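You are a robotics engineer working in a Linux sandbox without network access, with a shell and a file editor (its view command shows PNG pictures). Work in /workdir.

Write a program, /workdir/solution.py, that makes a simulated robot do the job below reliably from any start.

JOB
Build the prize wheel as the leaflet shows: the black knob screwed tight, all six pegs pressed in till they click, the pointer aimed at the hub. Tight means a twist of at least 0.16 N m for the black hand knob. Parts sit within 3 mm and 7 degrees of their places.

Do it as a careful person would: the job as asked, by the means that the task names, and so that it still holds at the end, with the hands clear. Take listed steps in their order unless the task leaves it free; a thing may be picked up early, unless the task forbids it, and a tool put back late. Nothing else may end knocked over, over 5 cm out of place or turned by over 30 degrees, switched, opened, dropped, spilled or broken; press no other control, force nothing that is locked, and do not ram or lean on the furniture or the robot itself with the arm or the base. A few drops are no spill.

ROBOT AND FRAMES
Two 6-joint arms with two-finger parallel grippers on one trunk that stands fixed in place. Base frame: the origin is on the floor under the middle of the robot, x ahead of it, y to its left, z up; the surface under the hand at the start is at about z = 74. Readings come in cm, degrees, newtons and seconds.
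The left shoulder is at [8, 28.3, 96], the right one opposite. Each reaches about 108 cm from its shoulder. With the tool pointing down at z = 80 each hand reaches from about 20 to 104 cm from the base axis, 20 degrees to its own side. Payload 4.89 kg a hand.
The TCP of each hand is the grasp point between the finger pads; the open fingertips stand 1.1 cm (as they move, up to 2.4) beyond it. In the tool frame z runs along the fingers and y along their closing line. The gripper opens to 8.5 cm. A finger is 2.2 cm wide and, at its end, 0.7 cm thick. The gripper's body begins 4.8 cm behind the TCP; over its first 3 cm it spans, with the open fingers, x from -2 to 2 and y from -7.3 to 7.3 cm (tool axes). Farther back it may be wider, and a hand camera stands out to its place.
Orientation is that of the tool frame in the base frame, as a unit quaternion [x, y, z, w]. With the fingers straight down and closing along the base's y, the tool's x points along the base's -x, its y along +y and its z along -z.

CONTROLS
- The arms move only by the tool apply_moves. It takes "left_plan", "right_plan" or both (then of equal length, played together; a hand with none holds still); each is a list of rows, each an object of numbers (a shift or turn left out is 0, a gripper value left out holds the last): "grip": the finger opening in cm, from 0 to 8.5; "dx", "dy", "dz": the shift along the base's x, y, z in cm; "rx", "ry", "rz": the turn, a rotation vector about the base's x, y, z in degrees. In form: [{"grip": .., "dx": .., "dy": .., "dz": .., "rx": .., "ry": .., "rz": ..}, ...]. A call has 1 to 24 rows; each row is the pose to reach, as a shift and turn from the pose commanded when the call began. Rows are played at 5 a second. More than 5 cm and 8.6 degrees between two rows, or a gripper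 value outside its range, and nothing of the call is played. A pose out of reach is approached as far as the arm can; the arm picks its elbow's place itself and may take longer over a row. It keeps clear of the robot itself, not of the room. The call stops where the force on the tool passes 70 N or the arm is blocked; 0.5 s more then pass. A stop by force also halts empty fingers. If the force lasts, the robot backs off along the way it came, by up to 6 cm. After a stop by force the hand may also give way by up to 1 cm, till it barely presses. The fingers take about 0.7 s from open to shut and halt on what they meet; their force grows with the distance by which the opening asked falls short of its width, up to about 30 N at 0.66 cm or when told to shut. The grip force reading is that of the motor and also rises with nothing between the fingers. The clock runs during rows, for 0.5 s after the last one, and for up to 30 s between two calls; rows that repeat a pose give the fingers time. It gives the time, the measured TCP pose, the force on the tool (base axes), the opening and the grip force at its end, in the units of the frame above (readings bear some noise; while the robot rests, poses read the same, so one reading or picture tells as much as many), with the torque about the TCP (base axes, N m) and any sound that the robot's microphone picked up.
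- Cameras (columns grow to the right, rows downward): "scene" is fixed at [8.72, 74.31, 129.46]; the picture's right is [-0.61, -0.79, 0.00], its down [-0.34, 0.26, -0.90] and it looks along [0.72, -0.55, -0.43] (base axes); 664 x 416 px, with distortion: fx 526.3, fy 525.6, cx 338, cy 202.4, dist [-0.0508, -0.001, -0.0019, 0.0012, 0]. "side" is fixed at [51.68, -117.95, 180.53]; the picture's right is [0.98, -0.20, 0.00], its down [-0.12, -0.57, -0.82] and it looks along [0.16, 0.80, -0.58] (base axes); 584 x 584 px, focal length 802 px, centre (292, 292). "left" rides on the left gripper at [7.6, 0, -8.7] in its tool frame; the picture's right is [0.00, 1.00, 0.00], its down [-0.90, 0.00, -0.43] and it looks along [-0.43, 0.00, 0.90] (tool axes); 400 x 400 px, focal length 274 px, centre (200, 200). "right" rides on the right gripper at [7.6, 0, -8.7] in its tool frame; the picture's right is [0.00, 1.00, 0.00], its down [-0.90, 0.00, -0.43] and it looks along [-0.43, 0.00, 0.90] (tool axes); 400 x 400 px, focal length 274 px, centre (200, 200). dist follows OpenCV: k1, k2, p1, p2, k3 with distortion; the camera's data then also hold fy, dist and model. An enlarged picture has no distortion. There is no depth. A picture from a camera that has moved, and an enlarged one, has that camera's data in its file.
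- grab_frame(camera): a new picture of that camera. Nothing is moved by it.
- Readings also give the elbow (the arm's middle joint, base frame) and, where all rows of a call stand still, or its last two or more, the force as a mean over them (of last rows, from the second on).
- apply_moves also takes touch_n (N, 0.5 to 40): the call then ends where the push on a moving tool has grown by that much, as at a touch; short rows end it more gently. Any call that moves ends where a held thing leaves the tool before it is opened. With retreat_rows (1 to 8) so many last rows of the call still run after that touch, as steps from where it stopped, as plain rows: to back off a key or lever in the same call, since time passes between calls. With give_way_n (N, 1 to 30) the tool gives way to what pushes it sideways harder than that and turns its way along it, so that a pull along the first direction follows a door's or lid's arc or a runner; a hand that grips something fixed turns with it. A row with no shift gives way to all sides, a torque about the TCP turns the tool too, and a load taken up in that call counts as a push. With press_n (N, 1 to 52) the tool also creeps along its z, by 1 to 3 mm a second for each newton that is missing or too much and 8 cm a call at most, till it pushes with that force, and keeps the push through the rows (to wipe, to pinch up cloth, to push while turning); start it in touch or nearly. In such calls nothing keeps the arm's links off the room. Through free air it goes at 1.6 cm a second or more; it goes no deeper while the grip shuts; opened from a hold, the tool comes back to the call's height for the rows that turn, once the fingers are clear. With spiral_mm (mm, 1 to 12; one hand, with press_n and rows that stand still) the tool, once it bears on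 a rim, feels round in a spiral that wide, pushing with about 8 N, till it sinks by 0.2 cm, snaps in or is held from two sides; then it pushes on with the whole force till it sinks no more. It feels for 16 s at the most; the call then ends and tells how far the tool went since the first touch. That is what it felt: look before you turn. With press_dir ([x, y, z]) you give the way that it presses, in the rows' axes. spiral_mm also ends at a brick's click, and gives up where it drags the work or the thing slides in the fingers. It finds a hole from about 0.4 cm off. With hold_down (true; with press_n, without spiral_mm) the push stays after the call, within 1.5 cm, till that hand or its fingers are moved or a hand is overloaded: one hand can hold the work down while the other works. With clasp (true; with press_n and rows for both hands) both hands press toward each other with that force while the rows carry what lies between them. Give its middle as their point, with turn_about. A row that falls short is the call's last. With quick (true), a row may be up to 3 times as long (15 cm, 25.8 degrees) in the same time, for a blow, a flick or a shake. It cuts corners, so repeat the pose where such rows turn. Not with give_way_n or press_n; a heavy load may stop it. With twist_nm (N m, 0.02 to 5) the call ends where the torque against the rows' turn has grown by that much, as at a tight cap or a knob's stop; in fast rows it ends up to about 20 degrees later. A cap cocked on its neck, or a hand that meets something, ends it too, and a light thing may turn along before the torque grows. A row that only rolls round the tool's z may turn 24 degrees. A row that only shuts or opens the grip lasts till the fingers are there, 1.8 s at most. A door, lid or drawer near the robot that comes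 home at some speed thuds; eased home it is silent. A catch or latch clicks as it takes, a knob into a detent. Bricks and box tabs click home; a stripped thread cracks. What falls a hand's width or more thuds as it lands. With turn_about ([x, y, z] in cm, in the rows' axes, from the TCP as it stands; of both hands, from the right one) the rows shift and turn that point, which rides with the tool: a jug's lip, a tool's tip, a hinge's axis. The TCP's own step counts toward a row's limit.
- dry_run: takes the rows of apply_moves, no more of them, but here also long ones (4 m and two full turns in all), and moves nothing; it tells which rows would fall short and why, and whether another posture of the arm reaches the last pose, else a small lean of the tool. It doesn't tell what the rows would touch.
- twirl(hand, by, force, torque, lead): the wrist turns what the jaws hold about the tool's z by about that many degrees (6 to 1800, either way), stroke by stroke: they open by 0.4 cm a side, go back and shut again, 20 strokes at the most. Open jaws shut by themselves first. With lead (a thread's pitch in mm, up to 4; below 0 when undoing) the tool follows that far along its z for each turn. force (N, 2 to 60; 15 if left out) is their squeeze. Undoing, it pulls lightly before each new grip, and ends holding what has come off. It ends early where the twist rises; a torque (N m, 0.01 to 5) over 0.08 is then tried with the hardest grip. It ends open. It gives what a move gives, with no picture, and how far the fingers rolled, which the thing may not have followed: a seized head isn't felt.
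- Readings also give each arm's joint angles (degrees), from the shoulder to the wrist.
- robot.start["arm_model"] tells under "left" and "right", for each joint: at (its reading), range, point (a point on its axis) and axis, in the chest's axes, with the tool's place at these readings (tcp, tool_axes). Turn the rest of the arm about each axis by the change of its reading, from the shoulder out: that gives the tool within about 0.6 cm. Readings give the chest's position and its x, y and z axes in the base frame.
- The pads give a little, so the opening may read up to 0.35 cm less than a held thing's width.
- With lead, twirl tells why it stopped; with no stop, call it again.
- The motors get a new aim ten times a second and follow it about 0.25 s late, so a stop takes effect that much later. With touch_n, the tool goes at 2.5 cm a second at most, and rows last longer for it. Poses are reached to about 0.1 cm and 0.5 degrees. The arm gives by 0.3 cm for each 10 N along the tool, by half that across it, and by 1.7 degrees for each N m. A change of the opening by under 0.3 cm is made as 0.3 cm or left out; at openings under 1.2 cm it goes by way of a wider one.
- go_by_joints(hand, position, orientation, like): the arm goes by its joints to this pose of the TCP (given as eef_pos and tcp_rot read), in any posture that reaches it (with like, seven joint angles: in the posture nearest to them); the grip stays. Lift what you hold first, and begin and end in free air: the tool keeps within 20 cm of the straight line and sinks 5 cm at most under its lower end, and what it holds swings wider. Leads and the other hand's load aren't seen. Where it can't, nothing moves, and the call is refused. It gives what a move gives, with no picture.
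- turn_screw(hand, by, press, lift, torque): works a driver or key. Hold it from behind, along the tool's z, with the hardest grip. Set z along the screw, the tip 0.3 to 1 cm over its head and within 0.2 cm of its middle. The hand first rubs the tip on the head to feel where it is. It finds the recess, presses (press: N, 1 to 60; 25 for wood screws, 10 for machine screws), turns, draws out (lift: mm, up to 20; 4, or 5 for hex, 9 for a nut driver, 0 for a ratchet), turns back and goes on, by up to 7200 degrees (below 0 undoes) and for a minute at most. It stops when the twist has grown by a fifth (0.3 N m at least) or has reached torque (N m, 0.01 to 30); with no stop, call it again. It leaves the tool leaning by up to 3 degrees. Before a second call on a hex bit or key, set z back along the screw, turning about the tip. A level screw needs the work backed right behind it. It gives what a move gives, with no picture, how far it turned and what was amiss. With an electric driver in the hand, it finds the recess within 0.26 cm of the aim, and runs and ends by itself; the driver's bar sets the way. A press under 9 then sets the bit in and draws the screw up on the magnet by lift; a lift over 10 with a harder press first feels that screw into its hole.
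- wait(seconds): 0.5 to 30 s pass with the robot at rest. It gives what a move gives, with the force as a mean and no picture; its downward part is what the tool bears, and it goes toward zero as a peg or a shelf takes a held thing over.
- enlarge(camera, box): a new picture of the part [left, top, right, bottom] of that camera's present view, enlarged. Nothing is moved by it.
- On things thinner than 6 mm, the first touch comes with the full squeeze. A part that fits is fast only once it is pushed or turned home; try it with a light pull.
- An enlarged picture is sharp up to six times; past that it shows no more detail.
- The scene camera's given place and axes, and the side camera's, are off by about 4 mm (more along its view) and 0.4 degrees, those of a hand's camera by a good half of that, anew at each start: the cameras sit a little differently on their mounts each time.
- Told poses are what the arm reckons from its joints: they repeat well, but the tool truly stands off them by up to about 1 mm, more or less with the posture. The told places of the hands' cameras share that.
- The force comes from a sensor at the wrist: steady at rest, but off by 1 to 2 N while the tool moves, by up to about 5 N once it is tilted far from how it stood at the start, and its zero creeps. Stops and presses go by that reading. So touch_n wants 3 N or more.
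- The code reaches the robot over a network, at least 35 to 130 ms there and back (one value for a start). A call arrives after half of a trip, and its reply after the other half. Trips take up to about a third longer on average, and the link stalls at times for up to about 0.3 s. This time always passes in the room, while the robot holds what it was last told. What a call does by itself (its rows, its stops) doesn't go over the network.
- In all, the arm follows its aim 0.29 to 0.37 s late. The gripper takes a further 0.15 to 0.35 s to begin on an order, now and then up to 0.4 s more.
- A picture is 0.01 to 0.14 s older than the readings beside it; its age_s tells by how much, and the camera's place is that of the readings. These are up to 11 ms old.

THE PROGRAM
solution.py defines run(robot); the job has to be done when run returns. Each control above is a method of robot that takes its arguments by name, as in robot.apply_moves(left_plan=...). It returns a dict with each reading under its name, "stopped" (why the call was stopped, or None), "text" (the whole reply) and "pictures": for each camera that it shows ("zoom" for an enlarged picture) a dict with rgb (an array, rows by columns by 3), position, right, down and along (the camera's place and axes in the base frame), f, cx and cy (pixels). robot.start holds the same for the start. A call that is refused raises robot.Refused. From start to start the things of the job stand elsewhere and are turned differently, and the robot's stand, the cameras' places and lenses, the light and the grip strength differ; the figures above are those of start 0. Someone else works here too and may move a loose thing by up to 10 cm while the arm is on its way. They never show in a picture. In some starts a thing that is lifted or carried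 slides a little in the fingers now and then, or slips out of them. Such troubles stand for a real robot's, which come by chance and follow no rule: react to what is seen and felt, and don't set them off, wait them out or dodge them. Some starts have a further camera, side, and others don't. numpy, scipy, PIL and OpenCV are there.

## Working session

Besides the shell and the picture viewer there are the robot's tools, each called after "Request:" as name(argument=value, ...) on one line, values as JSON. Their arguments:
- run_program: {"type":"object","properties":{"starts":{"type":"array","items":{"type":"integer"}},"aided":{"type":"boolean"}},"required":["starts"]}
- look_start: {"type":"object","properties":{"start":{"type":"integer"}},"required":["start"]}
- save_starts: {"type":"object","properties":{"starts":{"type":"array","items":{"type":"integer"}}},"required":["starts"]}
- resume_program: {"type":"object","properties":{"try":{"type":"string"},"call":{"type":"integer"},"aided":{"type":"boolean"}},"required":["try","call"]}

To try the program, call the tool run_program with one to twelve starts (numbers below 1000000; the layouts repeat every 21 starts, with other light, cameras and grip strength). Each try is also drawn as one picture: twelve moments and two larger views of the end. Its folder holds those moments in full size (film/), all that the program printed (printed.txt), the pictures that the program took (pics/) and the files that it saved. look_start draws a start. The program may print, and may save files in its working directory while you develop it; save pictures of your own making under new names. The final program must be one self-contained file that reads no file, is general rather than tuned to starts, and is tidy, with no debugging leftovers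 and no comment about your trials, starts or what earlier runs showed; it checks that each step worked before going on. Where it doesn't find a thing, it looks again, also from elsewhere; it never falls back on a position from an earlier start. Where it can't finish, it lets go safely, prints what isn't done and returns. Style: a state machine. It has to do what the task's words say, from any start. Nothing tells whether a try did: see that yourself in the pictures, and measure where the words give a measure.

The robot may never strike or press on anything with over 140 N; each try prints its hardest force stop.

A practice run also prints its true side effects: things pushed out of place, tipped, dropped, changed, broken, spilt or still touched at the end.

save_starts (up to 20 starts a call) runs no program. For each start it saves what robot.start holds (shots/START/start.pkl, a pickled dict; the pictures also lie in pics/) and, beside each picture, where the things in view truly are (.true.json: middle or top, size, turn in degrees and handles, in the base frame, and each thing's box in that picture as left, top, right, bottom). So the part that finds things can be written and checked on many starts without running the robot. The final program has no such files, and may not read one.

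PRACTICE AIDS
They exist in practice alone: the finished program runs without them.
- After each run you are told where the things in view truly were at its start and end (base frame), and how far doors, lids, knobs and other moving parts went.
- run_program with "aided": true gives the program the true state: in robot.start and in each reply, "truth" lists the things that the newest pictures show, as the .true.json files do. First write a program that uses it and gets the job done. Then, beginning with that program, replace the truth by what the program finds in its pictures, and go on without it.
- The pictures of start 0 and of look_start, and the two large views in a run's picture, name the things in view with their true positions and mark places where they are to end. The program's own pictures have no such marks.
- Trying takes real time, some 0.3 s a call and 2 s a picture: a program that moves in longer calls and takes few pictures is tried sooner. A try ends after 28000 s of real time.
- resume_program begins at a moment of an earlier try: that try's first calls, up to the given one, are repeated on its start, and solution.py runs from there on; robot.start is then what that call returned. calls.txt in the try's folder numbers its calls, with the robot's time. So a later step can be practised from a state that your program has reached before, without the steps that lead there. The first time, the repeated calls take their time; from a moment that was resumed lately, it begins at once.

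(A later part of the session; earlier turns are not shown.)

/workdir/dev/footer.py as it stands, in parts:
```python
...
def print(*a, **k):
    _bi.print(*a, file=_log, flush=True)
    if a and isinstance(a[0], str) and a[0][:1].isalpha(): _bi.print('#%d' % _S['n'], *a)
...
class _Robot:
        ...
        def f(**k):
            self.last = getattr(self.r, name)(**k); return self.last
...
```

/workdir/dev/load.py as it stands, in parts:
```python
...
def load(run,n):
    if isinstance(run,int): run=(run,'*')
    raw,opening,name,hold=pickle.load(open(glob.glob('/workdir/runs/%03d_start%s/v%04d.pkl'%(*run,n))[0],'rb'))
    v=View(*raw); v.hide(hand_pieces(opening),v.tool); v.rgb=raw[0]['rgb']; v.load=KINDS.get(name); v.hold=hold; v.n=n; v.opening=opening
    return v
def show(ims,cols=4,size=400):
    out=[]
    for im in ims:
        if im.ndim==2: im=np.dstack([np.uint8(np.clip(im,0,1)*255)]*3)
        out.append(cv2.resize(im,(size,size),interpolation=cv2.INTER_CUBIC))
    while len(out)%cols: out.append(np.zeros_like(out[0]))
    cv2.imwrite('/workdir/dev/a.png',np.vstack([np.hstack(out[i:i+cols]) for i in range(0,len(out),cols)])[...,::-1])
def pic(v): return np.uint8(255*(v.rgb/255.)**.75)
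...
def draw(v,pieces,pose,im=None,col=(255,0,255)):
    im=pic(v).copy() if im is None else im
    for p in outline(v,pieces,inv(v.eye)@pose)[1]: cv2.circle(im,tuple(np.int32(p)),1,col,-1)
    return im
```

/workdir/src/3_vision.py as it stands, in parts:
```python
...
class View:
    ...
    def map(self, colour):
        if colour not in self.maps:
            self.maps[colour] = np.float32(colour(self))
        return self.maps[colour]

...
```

View /workdir/dev/a.png

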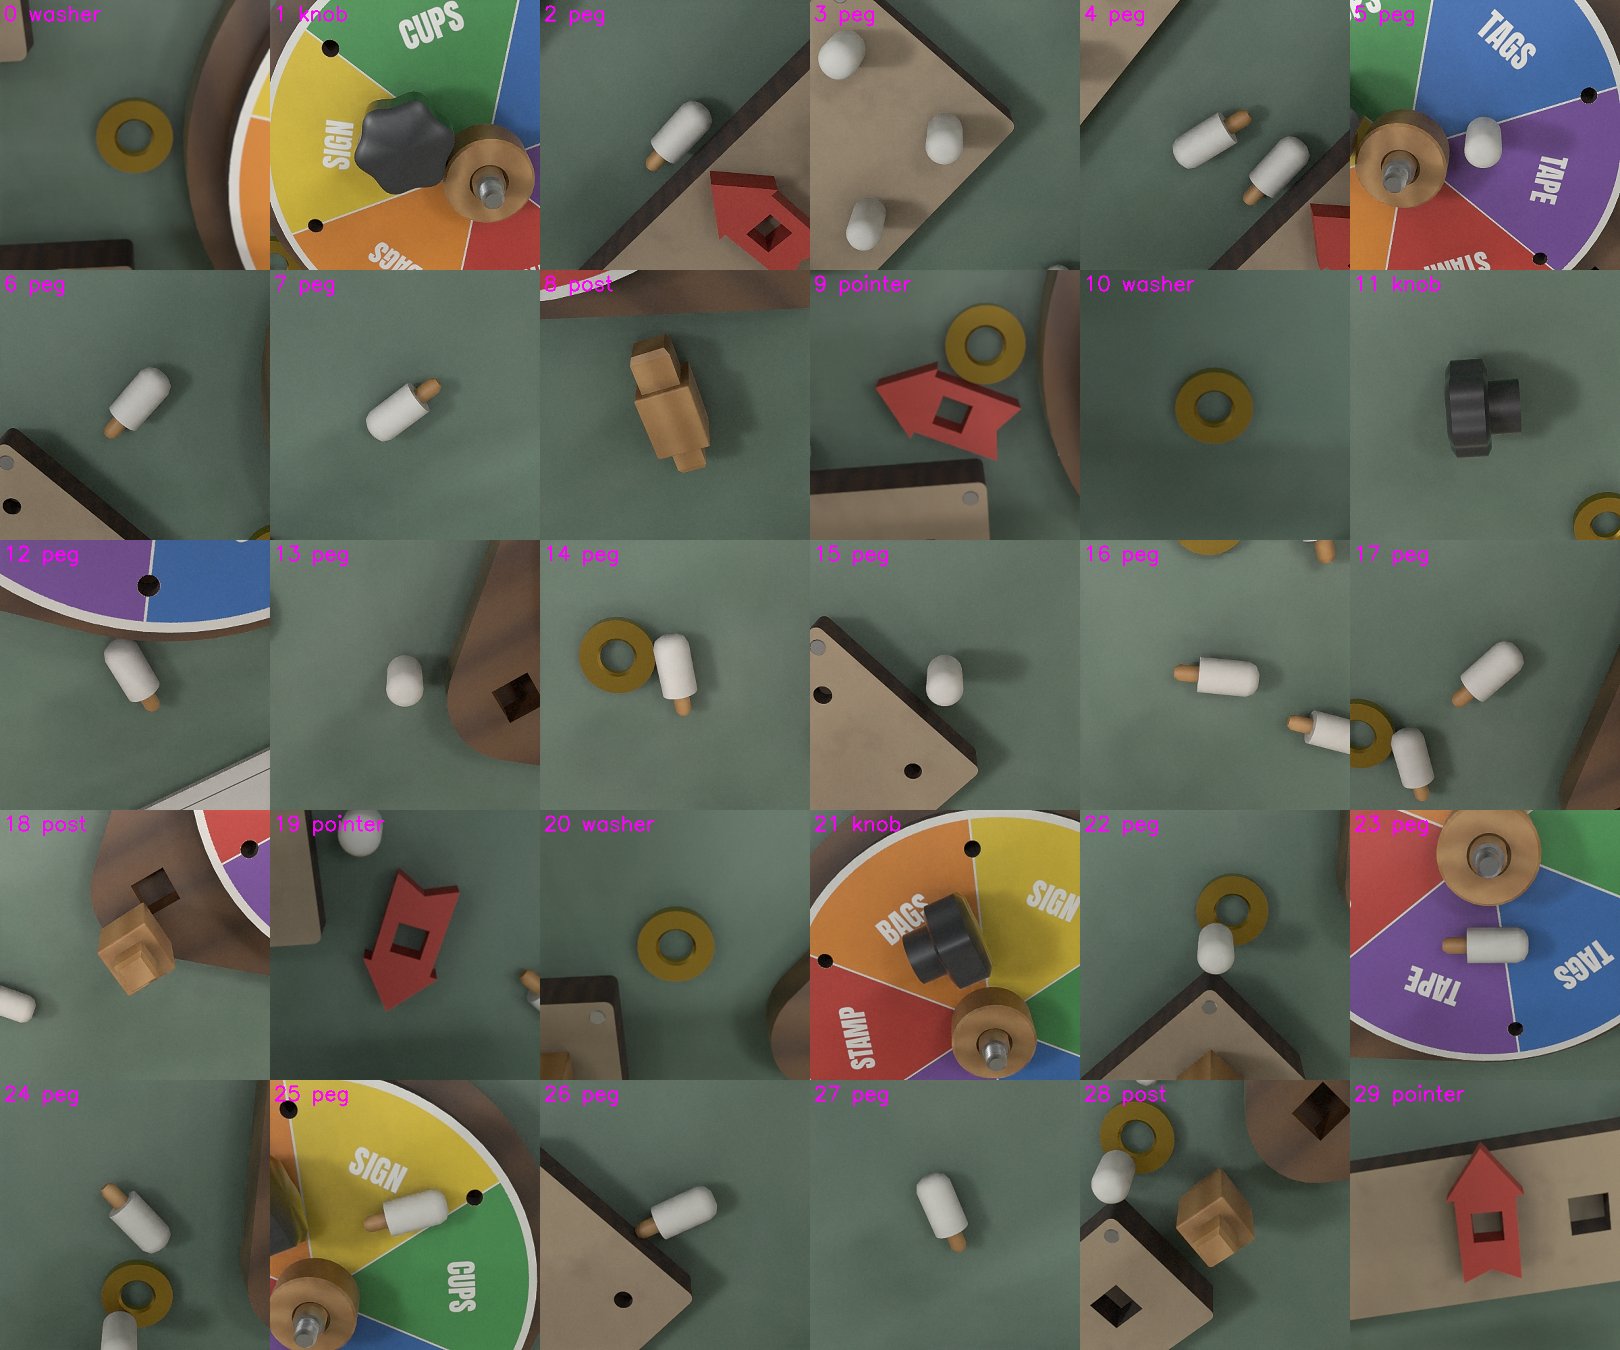

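```bash
cd /workdir && grep -n -A1 'off_cloth\|^[a-z]\|^== ' runs/019_start11/log.txt | grep -v '^--' | cut -c1-120 | awk 'NR<75' | grep -v 'fit v.*\(white\|brass\|black\)' | tail -42; grep -c . runs/019_start11/log.txt; grep -h '#[0-9]* t' runs/019_start11/log.txt | awk '{m=$0; sub(/.*F\[/,"",m); sub(/\].*/,"",m); split(m,a," "); if (a[1]^2+a[2]^2>9) print}' | cut -c1-200 | head
```

```text
104:      fit v71 off_cloth q1.00 [-0. -0.  0. -0.  0.  0.]
105-        -> [90.21 28.50 0.00 y-93.1 t0.0]
106:== insert wheel  cpu 5
107-   #75 t108 l {'touch_n': 8} [90.20 28.54 11.14 y-20.3 l-0.0] F[-0.4  0.1 -1.3] T[-0.01, -0.07, 0.01] o3.28  
113:== check wheel  cpu 5
114-   #80 t118 l  [90.09 26.00 22.01 y-1.9 l-0.3] F[0.  0.  0.4] T[0.01, -0.03, -0.01] o3.96  
117:      fit v81 off_cloth q1.00 [-0.03 -0.01  0.   -0.    0.    0.15]
118-        -> [90.18 28.49 0.00 y-92.9 t0.0]
119:      fit v81 off_cloth q1.00 [-0.03 -0.01  0.   -0.    0.   -0.91]
120-        -> [90.18 28.49 0.00 y-92.9 t0.0]
121:== choose wheel  cpu 5
122:== find washer  cpu 5
123-   #82 t121 l  [63.97 5.04 22.98 y-21.2 l0.4] F[0.2 0.5 0.1] T[-0.05, 0.01, 0.01] o8.48  
128:== pick washer  cpu 6
129-   #87 t132 r  [93.42 -11.70 6.91 y74.9 l6.1] F[-0.4 -0.2  1.3] T[0.01, -0.04, 0.0] o3.96  
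144:== choose washer  cpu 7
145:== find knob  cpu 7
146-   #102 t154 r  [43.96 -45.95 25.98 y-26.6 l0.2] F[-0.3  0.2  0.7] T[-0.01, -0.03, 0.0] o8.53  
150:== pick knob  cpu 7
151-   #105 t159 l  [69.10 4.41 6.88 y-15.2 l-0.2] F[0.3 0.  0.4] T[0.03, 0.02, 0.02] o4.60  
166:== choose knob  cpu 7
167:== find peg  cpu 7
168-   #120 t178 l  [75.89 -12.19 13.88 y-44.9 l1.2] F[ 0.1  0.7 -0.7] T[-0.07, 0.03, 0.0] o2.56  
171:== pick peg  cpu 8
172-   #122 t180 l  [76.16 -12.61 8.16 y-30.0 l3.1] F[-0.2  0.6  0.2] T[-0.07, -0.04, 0.01] o2.56  
187:== choose peg  cpu 9
188:== find peg  cpu 9
189-   #137 t201 l  [75.93 -3.20 13.87 y-29.9 l1.6] F[ 0.   0.3 -0.1] T[0.0, 0.0, -0.01] o2.52  
192:== pick peg  cpu 10
193-   #139 t203 l  [76.10 -3.38 8.18 y-29.8 l2.9] F[-0.1  0.1  0.1] T[0.0, -0.02, 0.03] o2.52  
208:== choose peg  cpu 10
209:== find peg  cpu 10
210-   #154 t222 l  [80.82 -3.33 13.87 y-14.9 l-0.2] F[ 0.   0.5 -0.4] T[-0.06, 0.02, 0.02] o2.48  
213:== pick peg  cpu 11
214-   #156 t224 l  [80.82 -3.41 8.13 y-14.8 l-0.2] F[ 0.   0.3 -0.1] T[-0.03, -0.01, 0.02] o2.48  
229:== choose peg  cpu 11
230:== find peg  cpu 11
231-   #171 t242 l  [76.23 -7.96 13.85 y-29.9 l-0.1] F[ 0.3  0.4 -0.3] T[-0.03, 0.02, 0.02] o2.52  
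234:== pick peg  cpu 12
235-   #173 t244 l  [76.23 -7.98 8.16 y-29.8 l-0.2] F[ 0.1  0.4 -0.2] T[-0.05, 0.01, 0.04] o2.52  
250:== choose peg  cpu 12
251:== find peg  cpu 12
338
```

```bash
cd /workdir && awk '/== choose/{n++} n>=0' runs/019_start11/log.txt | sed -n '50,92p' | cut -c1-150
```

```text
== choose   cpu 3
== find disc  cpu 3
   #42 t66 l  [71.71 25.10 13.31 y0.0 l0.1] F[ 0.1  0.2 -0.2] T[0.01, 0.0, 0.04] o6.43  
      fit v43 white q1.00 [-0.01 -0.   -0.    0.    0.   -0.  ]
        -> [71.77 24.97 -0.00 y-0.0 t0.0]
== pick disc  cpu 3
   #44 t67 l  [71.77 24.93 4.83 y0.0 l-0.2] F[ 0.1  0.  -0.2] T[0.02, 0.0, 0.02] o6.43  
      fit v45 white q1.00 [-0.01 -0.    0.    0.   -0.    0.  ]
        -> [71.74 24.93 0.00 y0.0 t0.0]
   #46 t69 l  [71.80 24.94 3.34 y0.0 l-0.1] F[-0.3  0.1  0.4] T[0.02, -0.05, 0.03] o6.43  
   #47 t70 l {'touch_n': 8} [71.77 24.96 2.20 y0.0 l-0.2] F[-0.1 -0.1 -0.1] T[0.02, -0.04, 0.0] o6.43  
   #48 t72 l  [71.77 24.96 2.20 y0.0 l-0.1] F[-0.1  0.  -0.1] T[0.01, -0.04, 0.0] o5.12  
      fit v49 white q1.00 [-0.02  0.01 -0.38 -0.  ]
      HOLD v49 disc true offset [ 0.04 -0.06  0.  ] yaw -12.0 tilt 0 
   #50 t73 l  [71.76 24.95 2.88 y0.0 l-0.1] F[-0.3 -0.2 -0.5] T[0.06, -0.07, 0.01] o5.12  
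== aim disc  cpu 4
   #51 t77 l  [90.23 28.57 11.22 y-3.2 l-0.1] F[-0.1 -0.1  0.4] T[0.05, -0.03, 0.02] o5.12  
      fit v53 white q1.00 [-0.01 -0.   -0.26 -0.  ]
      HOLD v53 disc true offset [0.01 0.03 0.02] yaw -16.0 tilt 0 
      fit v52 off_cloth q0.65 [-0.01  0.01  0.    0.   -0.    0.  ]
        -> [90.21 28.51 0.00 y-108.4 t0.0]
== insert disc  cpu 4
   #54 t78 l {'touch_n': 8} [90.26 28.55 9.96 y-3.2 l-0.1] F[-0.2  0.  -0.2] T[0.02, -0.05, 0.03] o5.12  
   #55 t83 l {'touch_n': 5} [90.27 28.51 4.88 y-3.2 l-0.1] F[-0.2  0.4 -0.1] T[-0.03, -0.02, 0.03] o5.12  
   #56 t85 l {'touch_n': 5} [90.26 28.50 4.19 y-3.2 l-0.1] F[-0.2  0.1  0.5] T[-0.02, -0.03, 0.02] o5.12  
      gap -0.01
   #57 t86 l  [90.26 28.50 4.19 y-3.2 l-0.1] F[-0.2  0.2  0.3] T[-0.02, -0.04, 0.01] o5.84  
   #58 t87 l  [90.26 28.51 5.23 y-3.2 l-0.1] F[ 0.   0.4 -0.2] T[-0.02, -0.02, -0.01] o5.84  
== check disc  cpu 4
   #59 t89 l  [89.40 26.15 22.06 y-1.7 l0.3] F[-0.3  0.  -0.6] T[0.03, -0.03, 0.02] o5.84  
      fit v60 off_cloth q0.88 [ 0.01  0.02  0.   -0.   -0.   11.45]
        -> [90.22 28.53 0.00 y-96.9 t0.0]
      fit v60 off_cloth q1.00 [ 0.   -0.01  0.   -0.   -0.   -1.06]
        -> [90.21 28.50 0.00 y-93.1 t0.0]
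== choose disc  cpu 4
== find wheel  cpu 4
   #61 t92 l  [90.86 52.06 16.35 y44.9 l0.0] F[-0.1 -0.3 -0.3] T[0.05, -0.05, 0.02] o4.52  
      fit v62 painted q0.99 [-0.1   0.09  0.    0.   -0.    1.32]
        -> [91.02 51.93 0.00 y-27.6 t0.0]
== pick wheel  cpu 4
   #63 t93 l  [91.02 51.90 7.06 y44.9 l0.1] F[-0.4  0.4 -0.3] T[-0.03, -0.07, 0.04] o4.52  
      fit v64 painted q0.99 [ 0.19  0.02  0.    0.   -0.    0.55]
        -> [90.98 51.93 0.00 y-27.6 t0.0]
```

```bash
cd /workdir && sed -n '8,12p;40,50p' runs/019_start11/log.txt | cut -c1-150; cat > dev/t13.py <<'E'
exec(open('/workdir/dev/load.py').read())
fs=sorted(glob.glob('/workdir/runs/019_start11/v00[0-5]*.pkl')); print([f[-8:-4] for f in fs])
show([pic(load((19,11),int(f[-8:-4]))) for f in (fs[0],fs[1],fs[-6],fs[-2])],4,350)
E
python3 dev/t13.py
```

```text
   base [89.98 23.17 0.00 y-84.0 t0.0]
    wheel [90.86 52.02 0.00 y-28.8 t0.0] 0.48
    washer [93.33 -11.30 2.05 y0.0 t0.0] 0.70
    disc [71.75 25.16 0.00 y0.0 t0.0] 0.95
    knob [69.08 4.56 0.00 y50.0 t0.0] 0.91
   #34 t56 l  [76.14 17.40 10.82 y-32.8 l-15.0] F[0.  0.7 0. ] T[-0.1, -0.02, 0.03] o8.53  
   #36 t58 l  [76.61 23.76 9.50 y-68.0 l0.0] F[ 0.2 -0.1 -0.5] T[0.04, 0.02, 0.01] o8.53  
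   #38 t61 l  [71.69 25.10 6.48 y-3.2 l0.2] F[0.5 0.  0.2] T[0.02, 0.06, 0.0] o8.53  
      fit v29 white q0.99 [ 0.03 -0.15  0.06 -0.21 -0.03 -0.07 -0.19  0.14 -0.03]
   #40 t63 l  [90.23 20.68 21.93 y-5.3 l-0.1] F[-0.6 -0.3  0. ] T[0.07, -0.11, 0.01] o8.53  
      fit v41 off_cloth q0.72 [  0.24   5.34   0.     0.    -0.   -24.39]
        -> [90.22 28.50 0.00 y-108.4 t0.0]
      fit v41 off_cloth q0.21 [-0.22  1.64 -0.   -0.    0.   -7.22]
        -> [89.76 24.80 -0.00 y44.8 t0.0]
   tables [np.float64(74.05694459881407), np.float64(74.05148048251502)]
== choose   cpu 3
['0003', '0006', '0009', '0012', '0014', '0016', '0018', '0020', '0022', '0024', '0027', '0029', '0031', '0033', '0035', '0037', '0039', '0041', '0043', '0045', '0049', '0052', '0053']
```

View /workdir/dev/a.png

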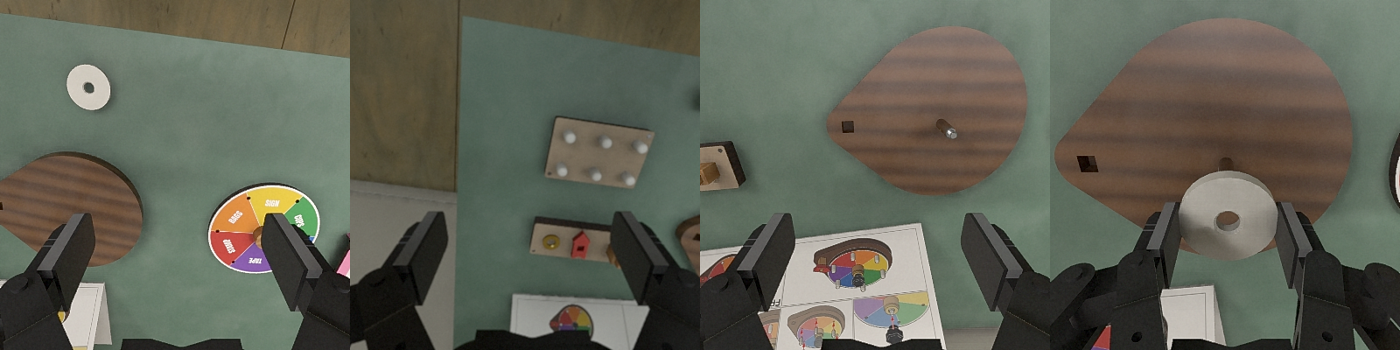

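```bash
cd /workdir && python3 - <<'E'
import re,glob,numpy as np,collections
np.set_printoptions(precision=2,suppress=True,linewidth=200)
D=collections.defaultdict(list)
for f in glob.glob('runs/017*/log.txt'):
    L=open(f).read().split('\n'); st=''
    for i,l in enumerate(L):
        if l.startswith('=='): st=l.split()[1]
        m=re.match(r'\s+HOLD v(\d+) (\w+) true offset \[(.*)\]',l)
        if m and st=='aim':
            g=re.match(r'\s+fit v\d+ \w+ q(\S+) \[(.*)\]',L[i-1]); D[m[2]].append([float(g[1]),*map(float,g[2].split()),*map(float,m[3].split())])
for k,a in D.items():
    a=np.array(a); print(k,len(a),'q min/med',a[:,0].min(),np.median(a[:,0]),'x,z,pitch mean',a[:,1:4].mean(0),'absmax',np.abs(a[:,1:4]).max(0),'truth mean',a[:,5:].mean(0))
E
cat > dev/t13.py <<'E'
exec(open('/workdir/dev/load.py').read())
import re
ims=[]
for s in (3,9):
  st='';seen={}
  for l in open('/workdir/runs/017_start%d/log.txt'%s):
    if l.startswith('=='): st=l.split()[1]
    m=re.match(r'\s+HOLD v(\d+) (\w+)',l)
    if m and st=='aim':
        seen[m[2]]=seen.get(m[2],0)+1
        if (m[2]=='peg' and seen['peg']<4) or (s==3 and m[2]!='peg'):
            v=load((17,s),int(m[1])); ims.append(draw(v,v.load.solid,v.tool@v.hold))
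show(ims,6,270)
E
python3 dev/t13.py
```

```text
disc 8 q min/med 0.89 0.96 x,z,pitch mean [-0.02  0.06 -0.6 ] absmax [0.13 0.27 2.57] truth mean [-0.    0.01 -0.02]
wheel 8 q min/med 0.9 0.945 x,z,pitch mean [-0.    0.01 -0.07] absmax [0.03 0.1  0.42] truth mean [-0.01 -0.   -0.  ]
washer 8 q min/med 0.72 0.89 x,z,pitch mean [-0.07  0.12 -1.07] absmax [0.33 0.51 5.48] truth mean [-0.03 -0.02 -0.01]
knob 8 q min/med 0.76 0.9 x,z,pitch mean [ 0.05 -0.08  0.12] absmax [0.27 0.32 2.39] truth mean [-0.01 -0.   -0.02]
peg 34 q min/med 0.39 0.665 x,z,pitch mean [ 0.08 -0.19  0.79] absmax [ 1.21  2.1  28.14] truth mean [-0.   -0.02 -0.08]
post 5 q min/med 0.4 0.52 x,z,pitch mean [-0.14  0.14  4.91] absmax [ 0.38  0.67 18.16] truth mean [ 0.04 -0.01 -0.08]
pointer 5 q min/med 0.95 0.99 x,z,pitch mean [ 0.01 -0.04  0.49] absmax [0.04 0.09 1.02] truth mean [-0.01  0.02 -0.07]
```

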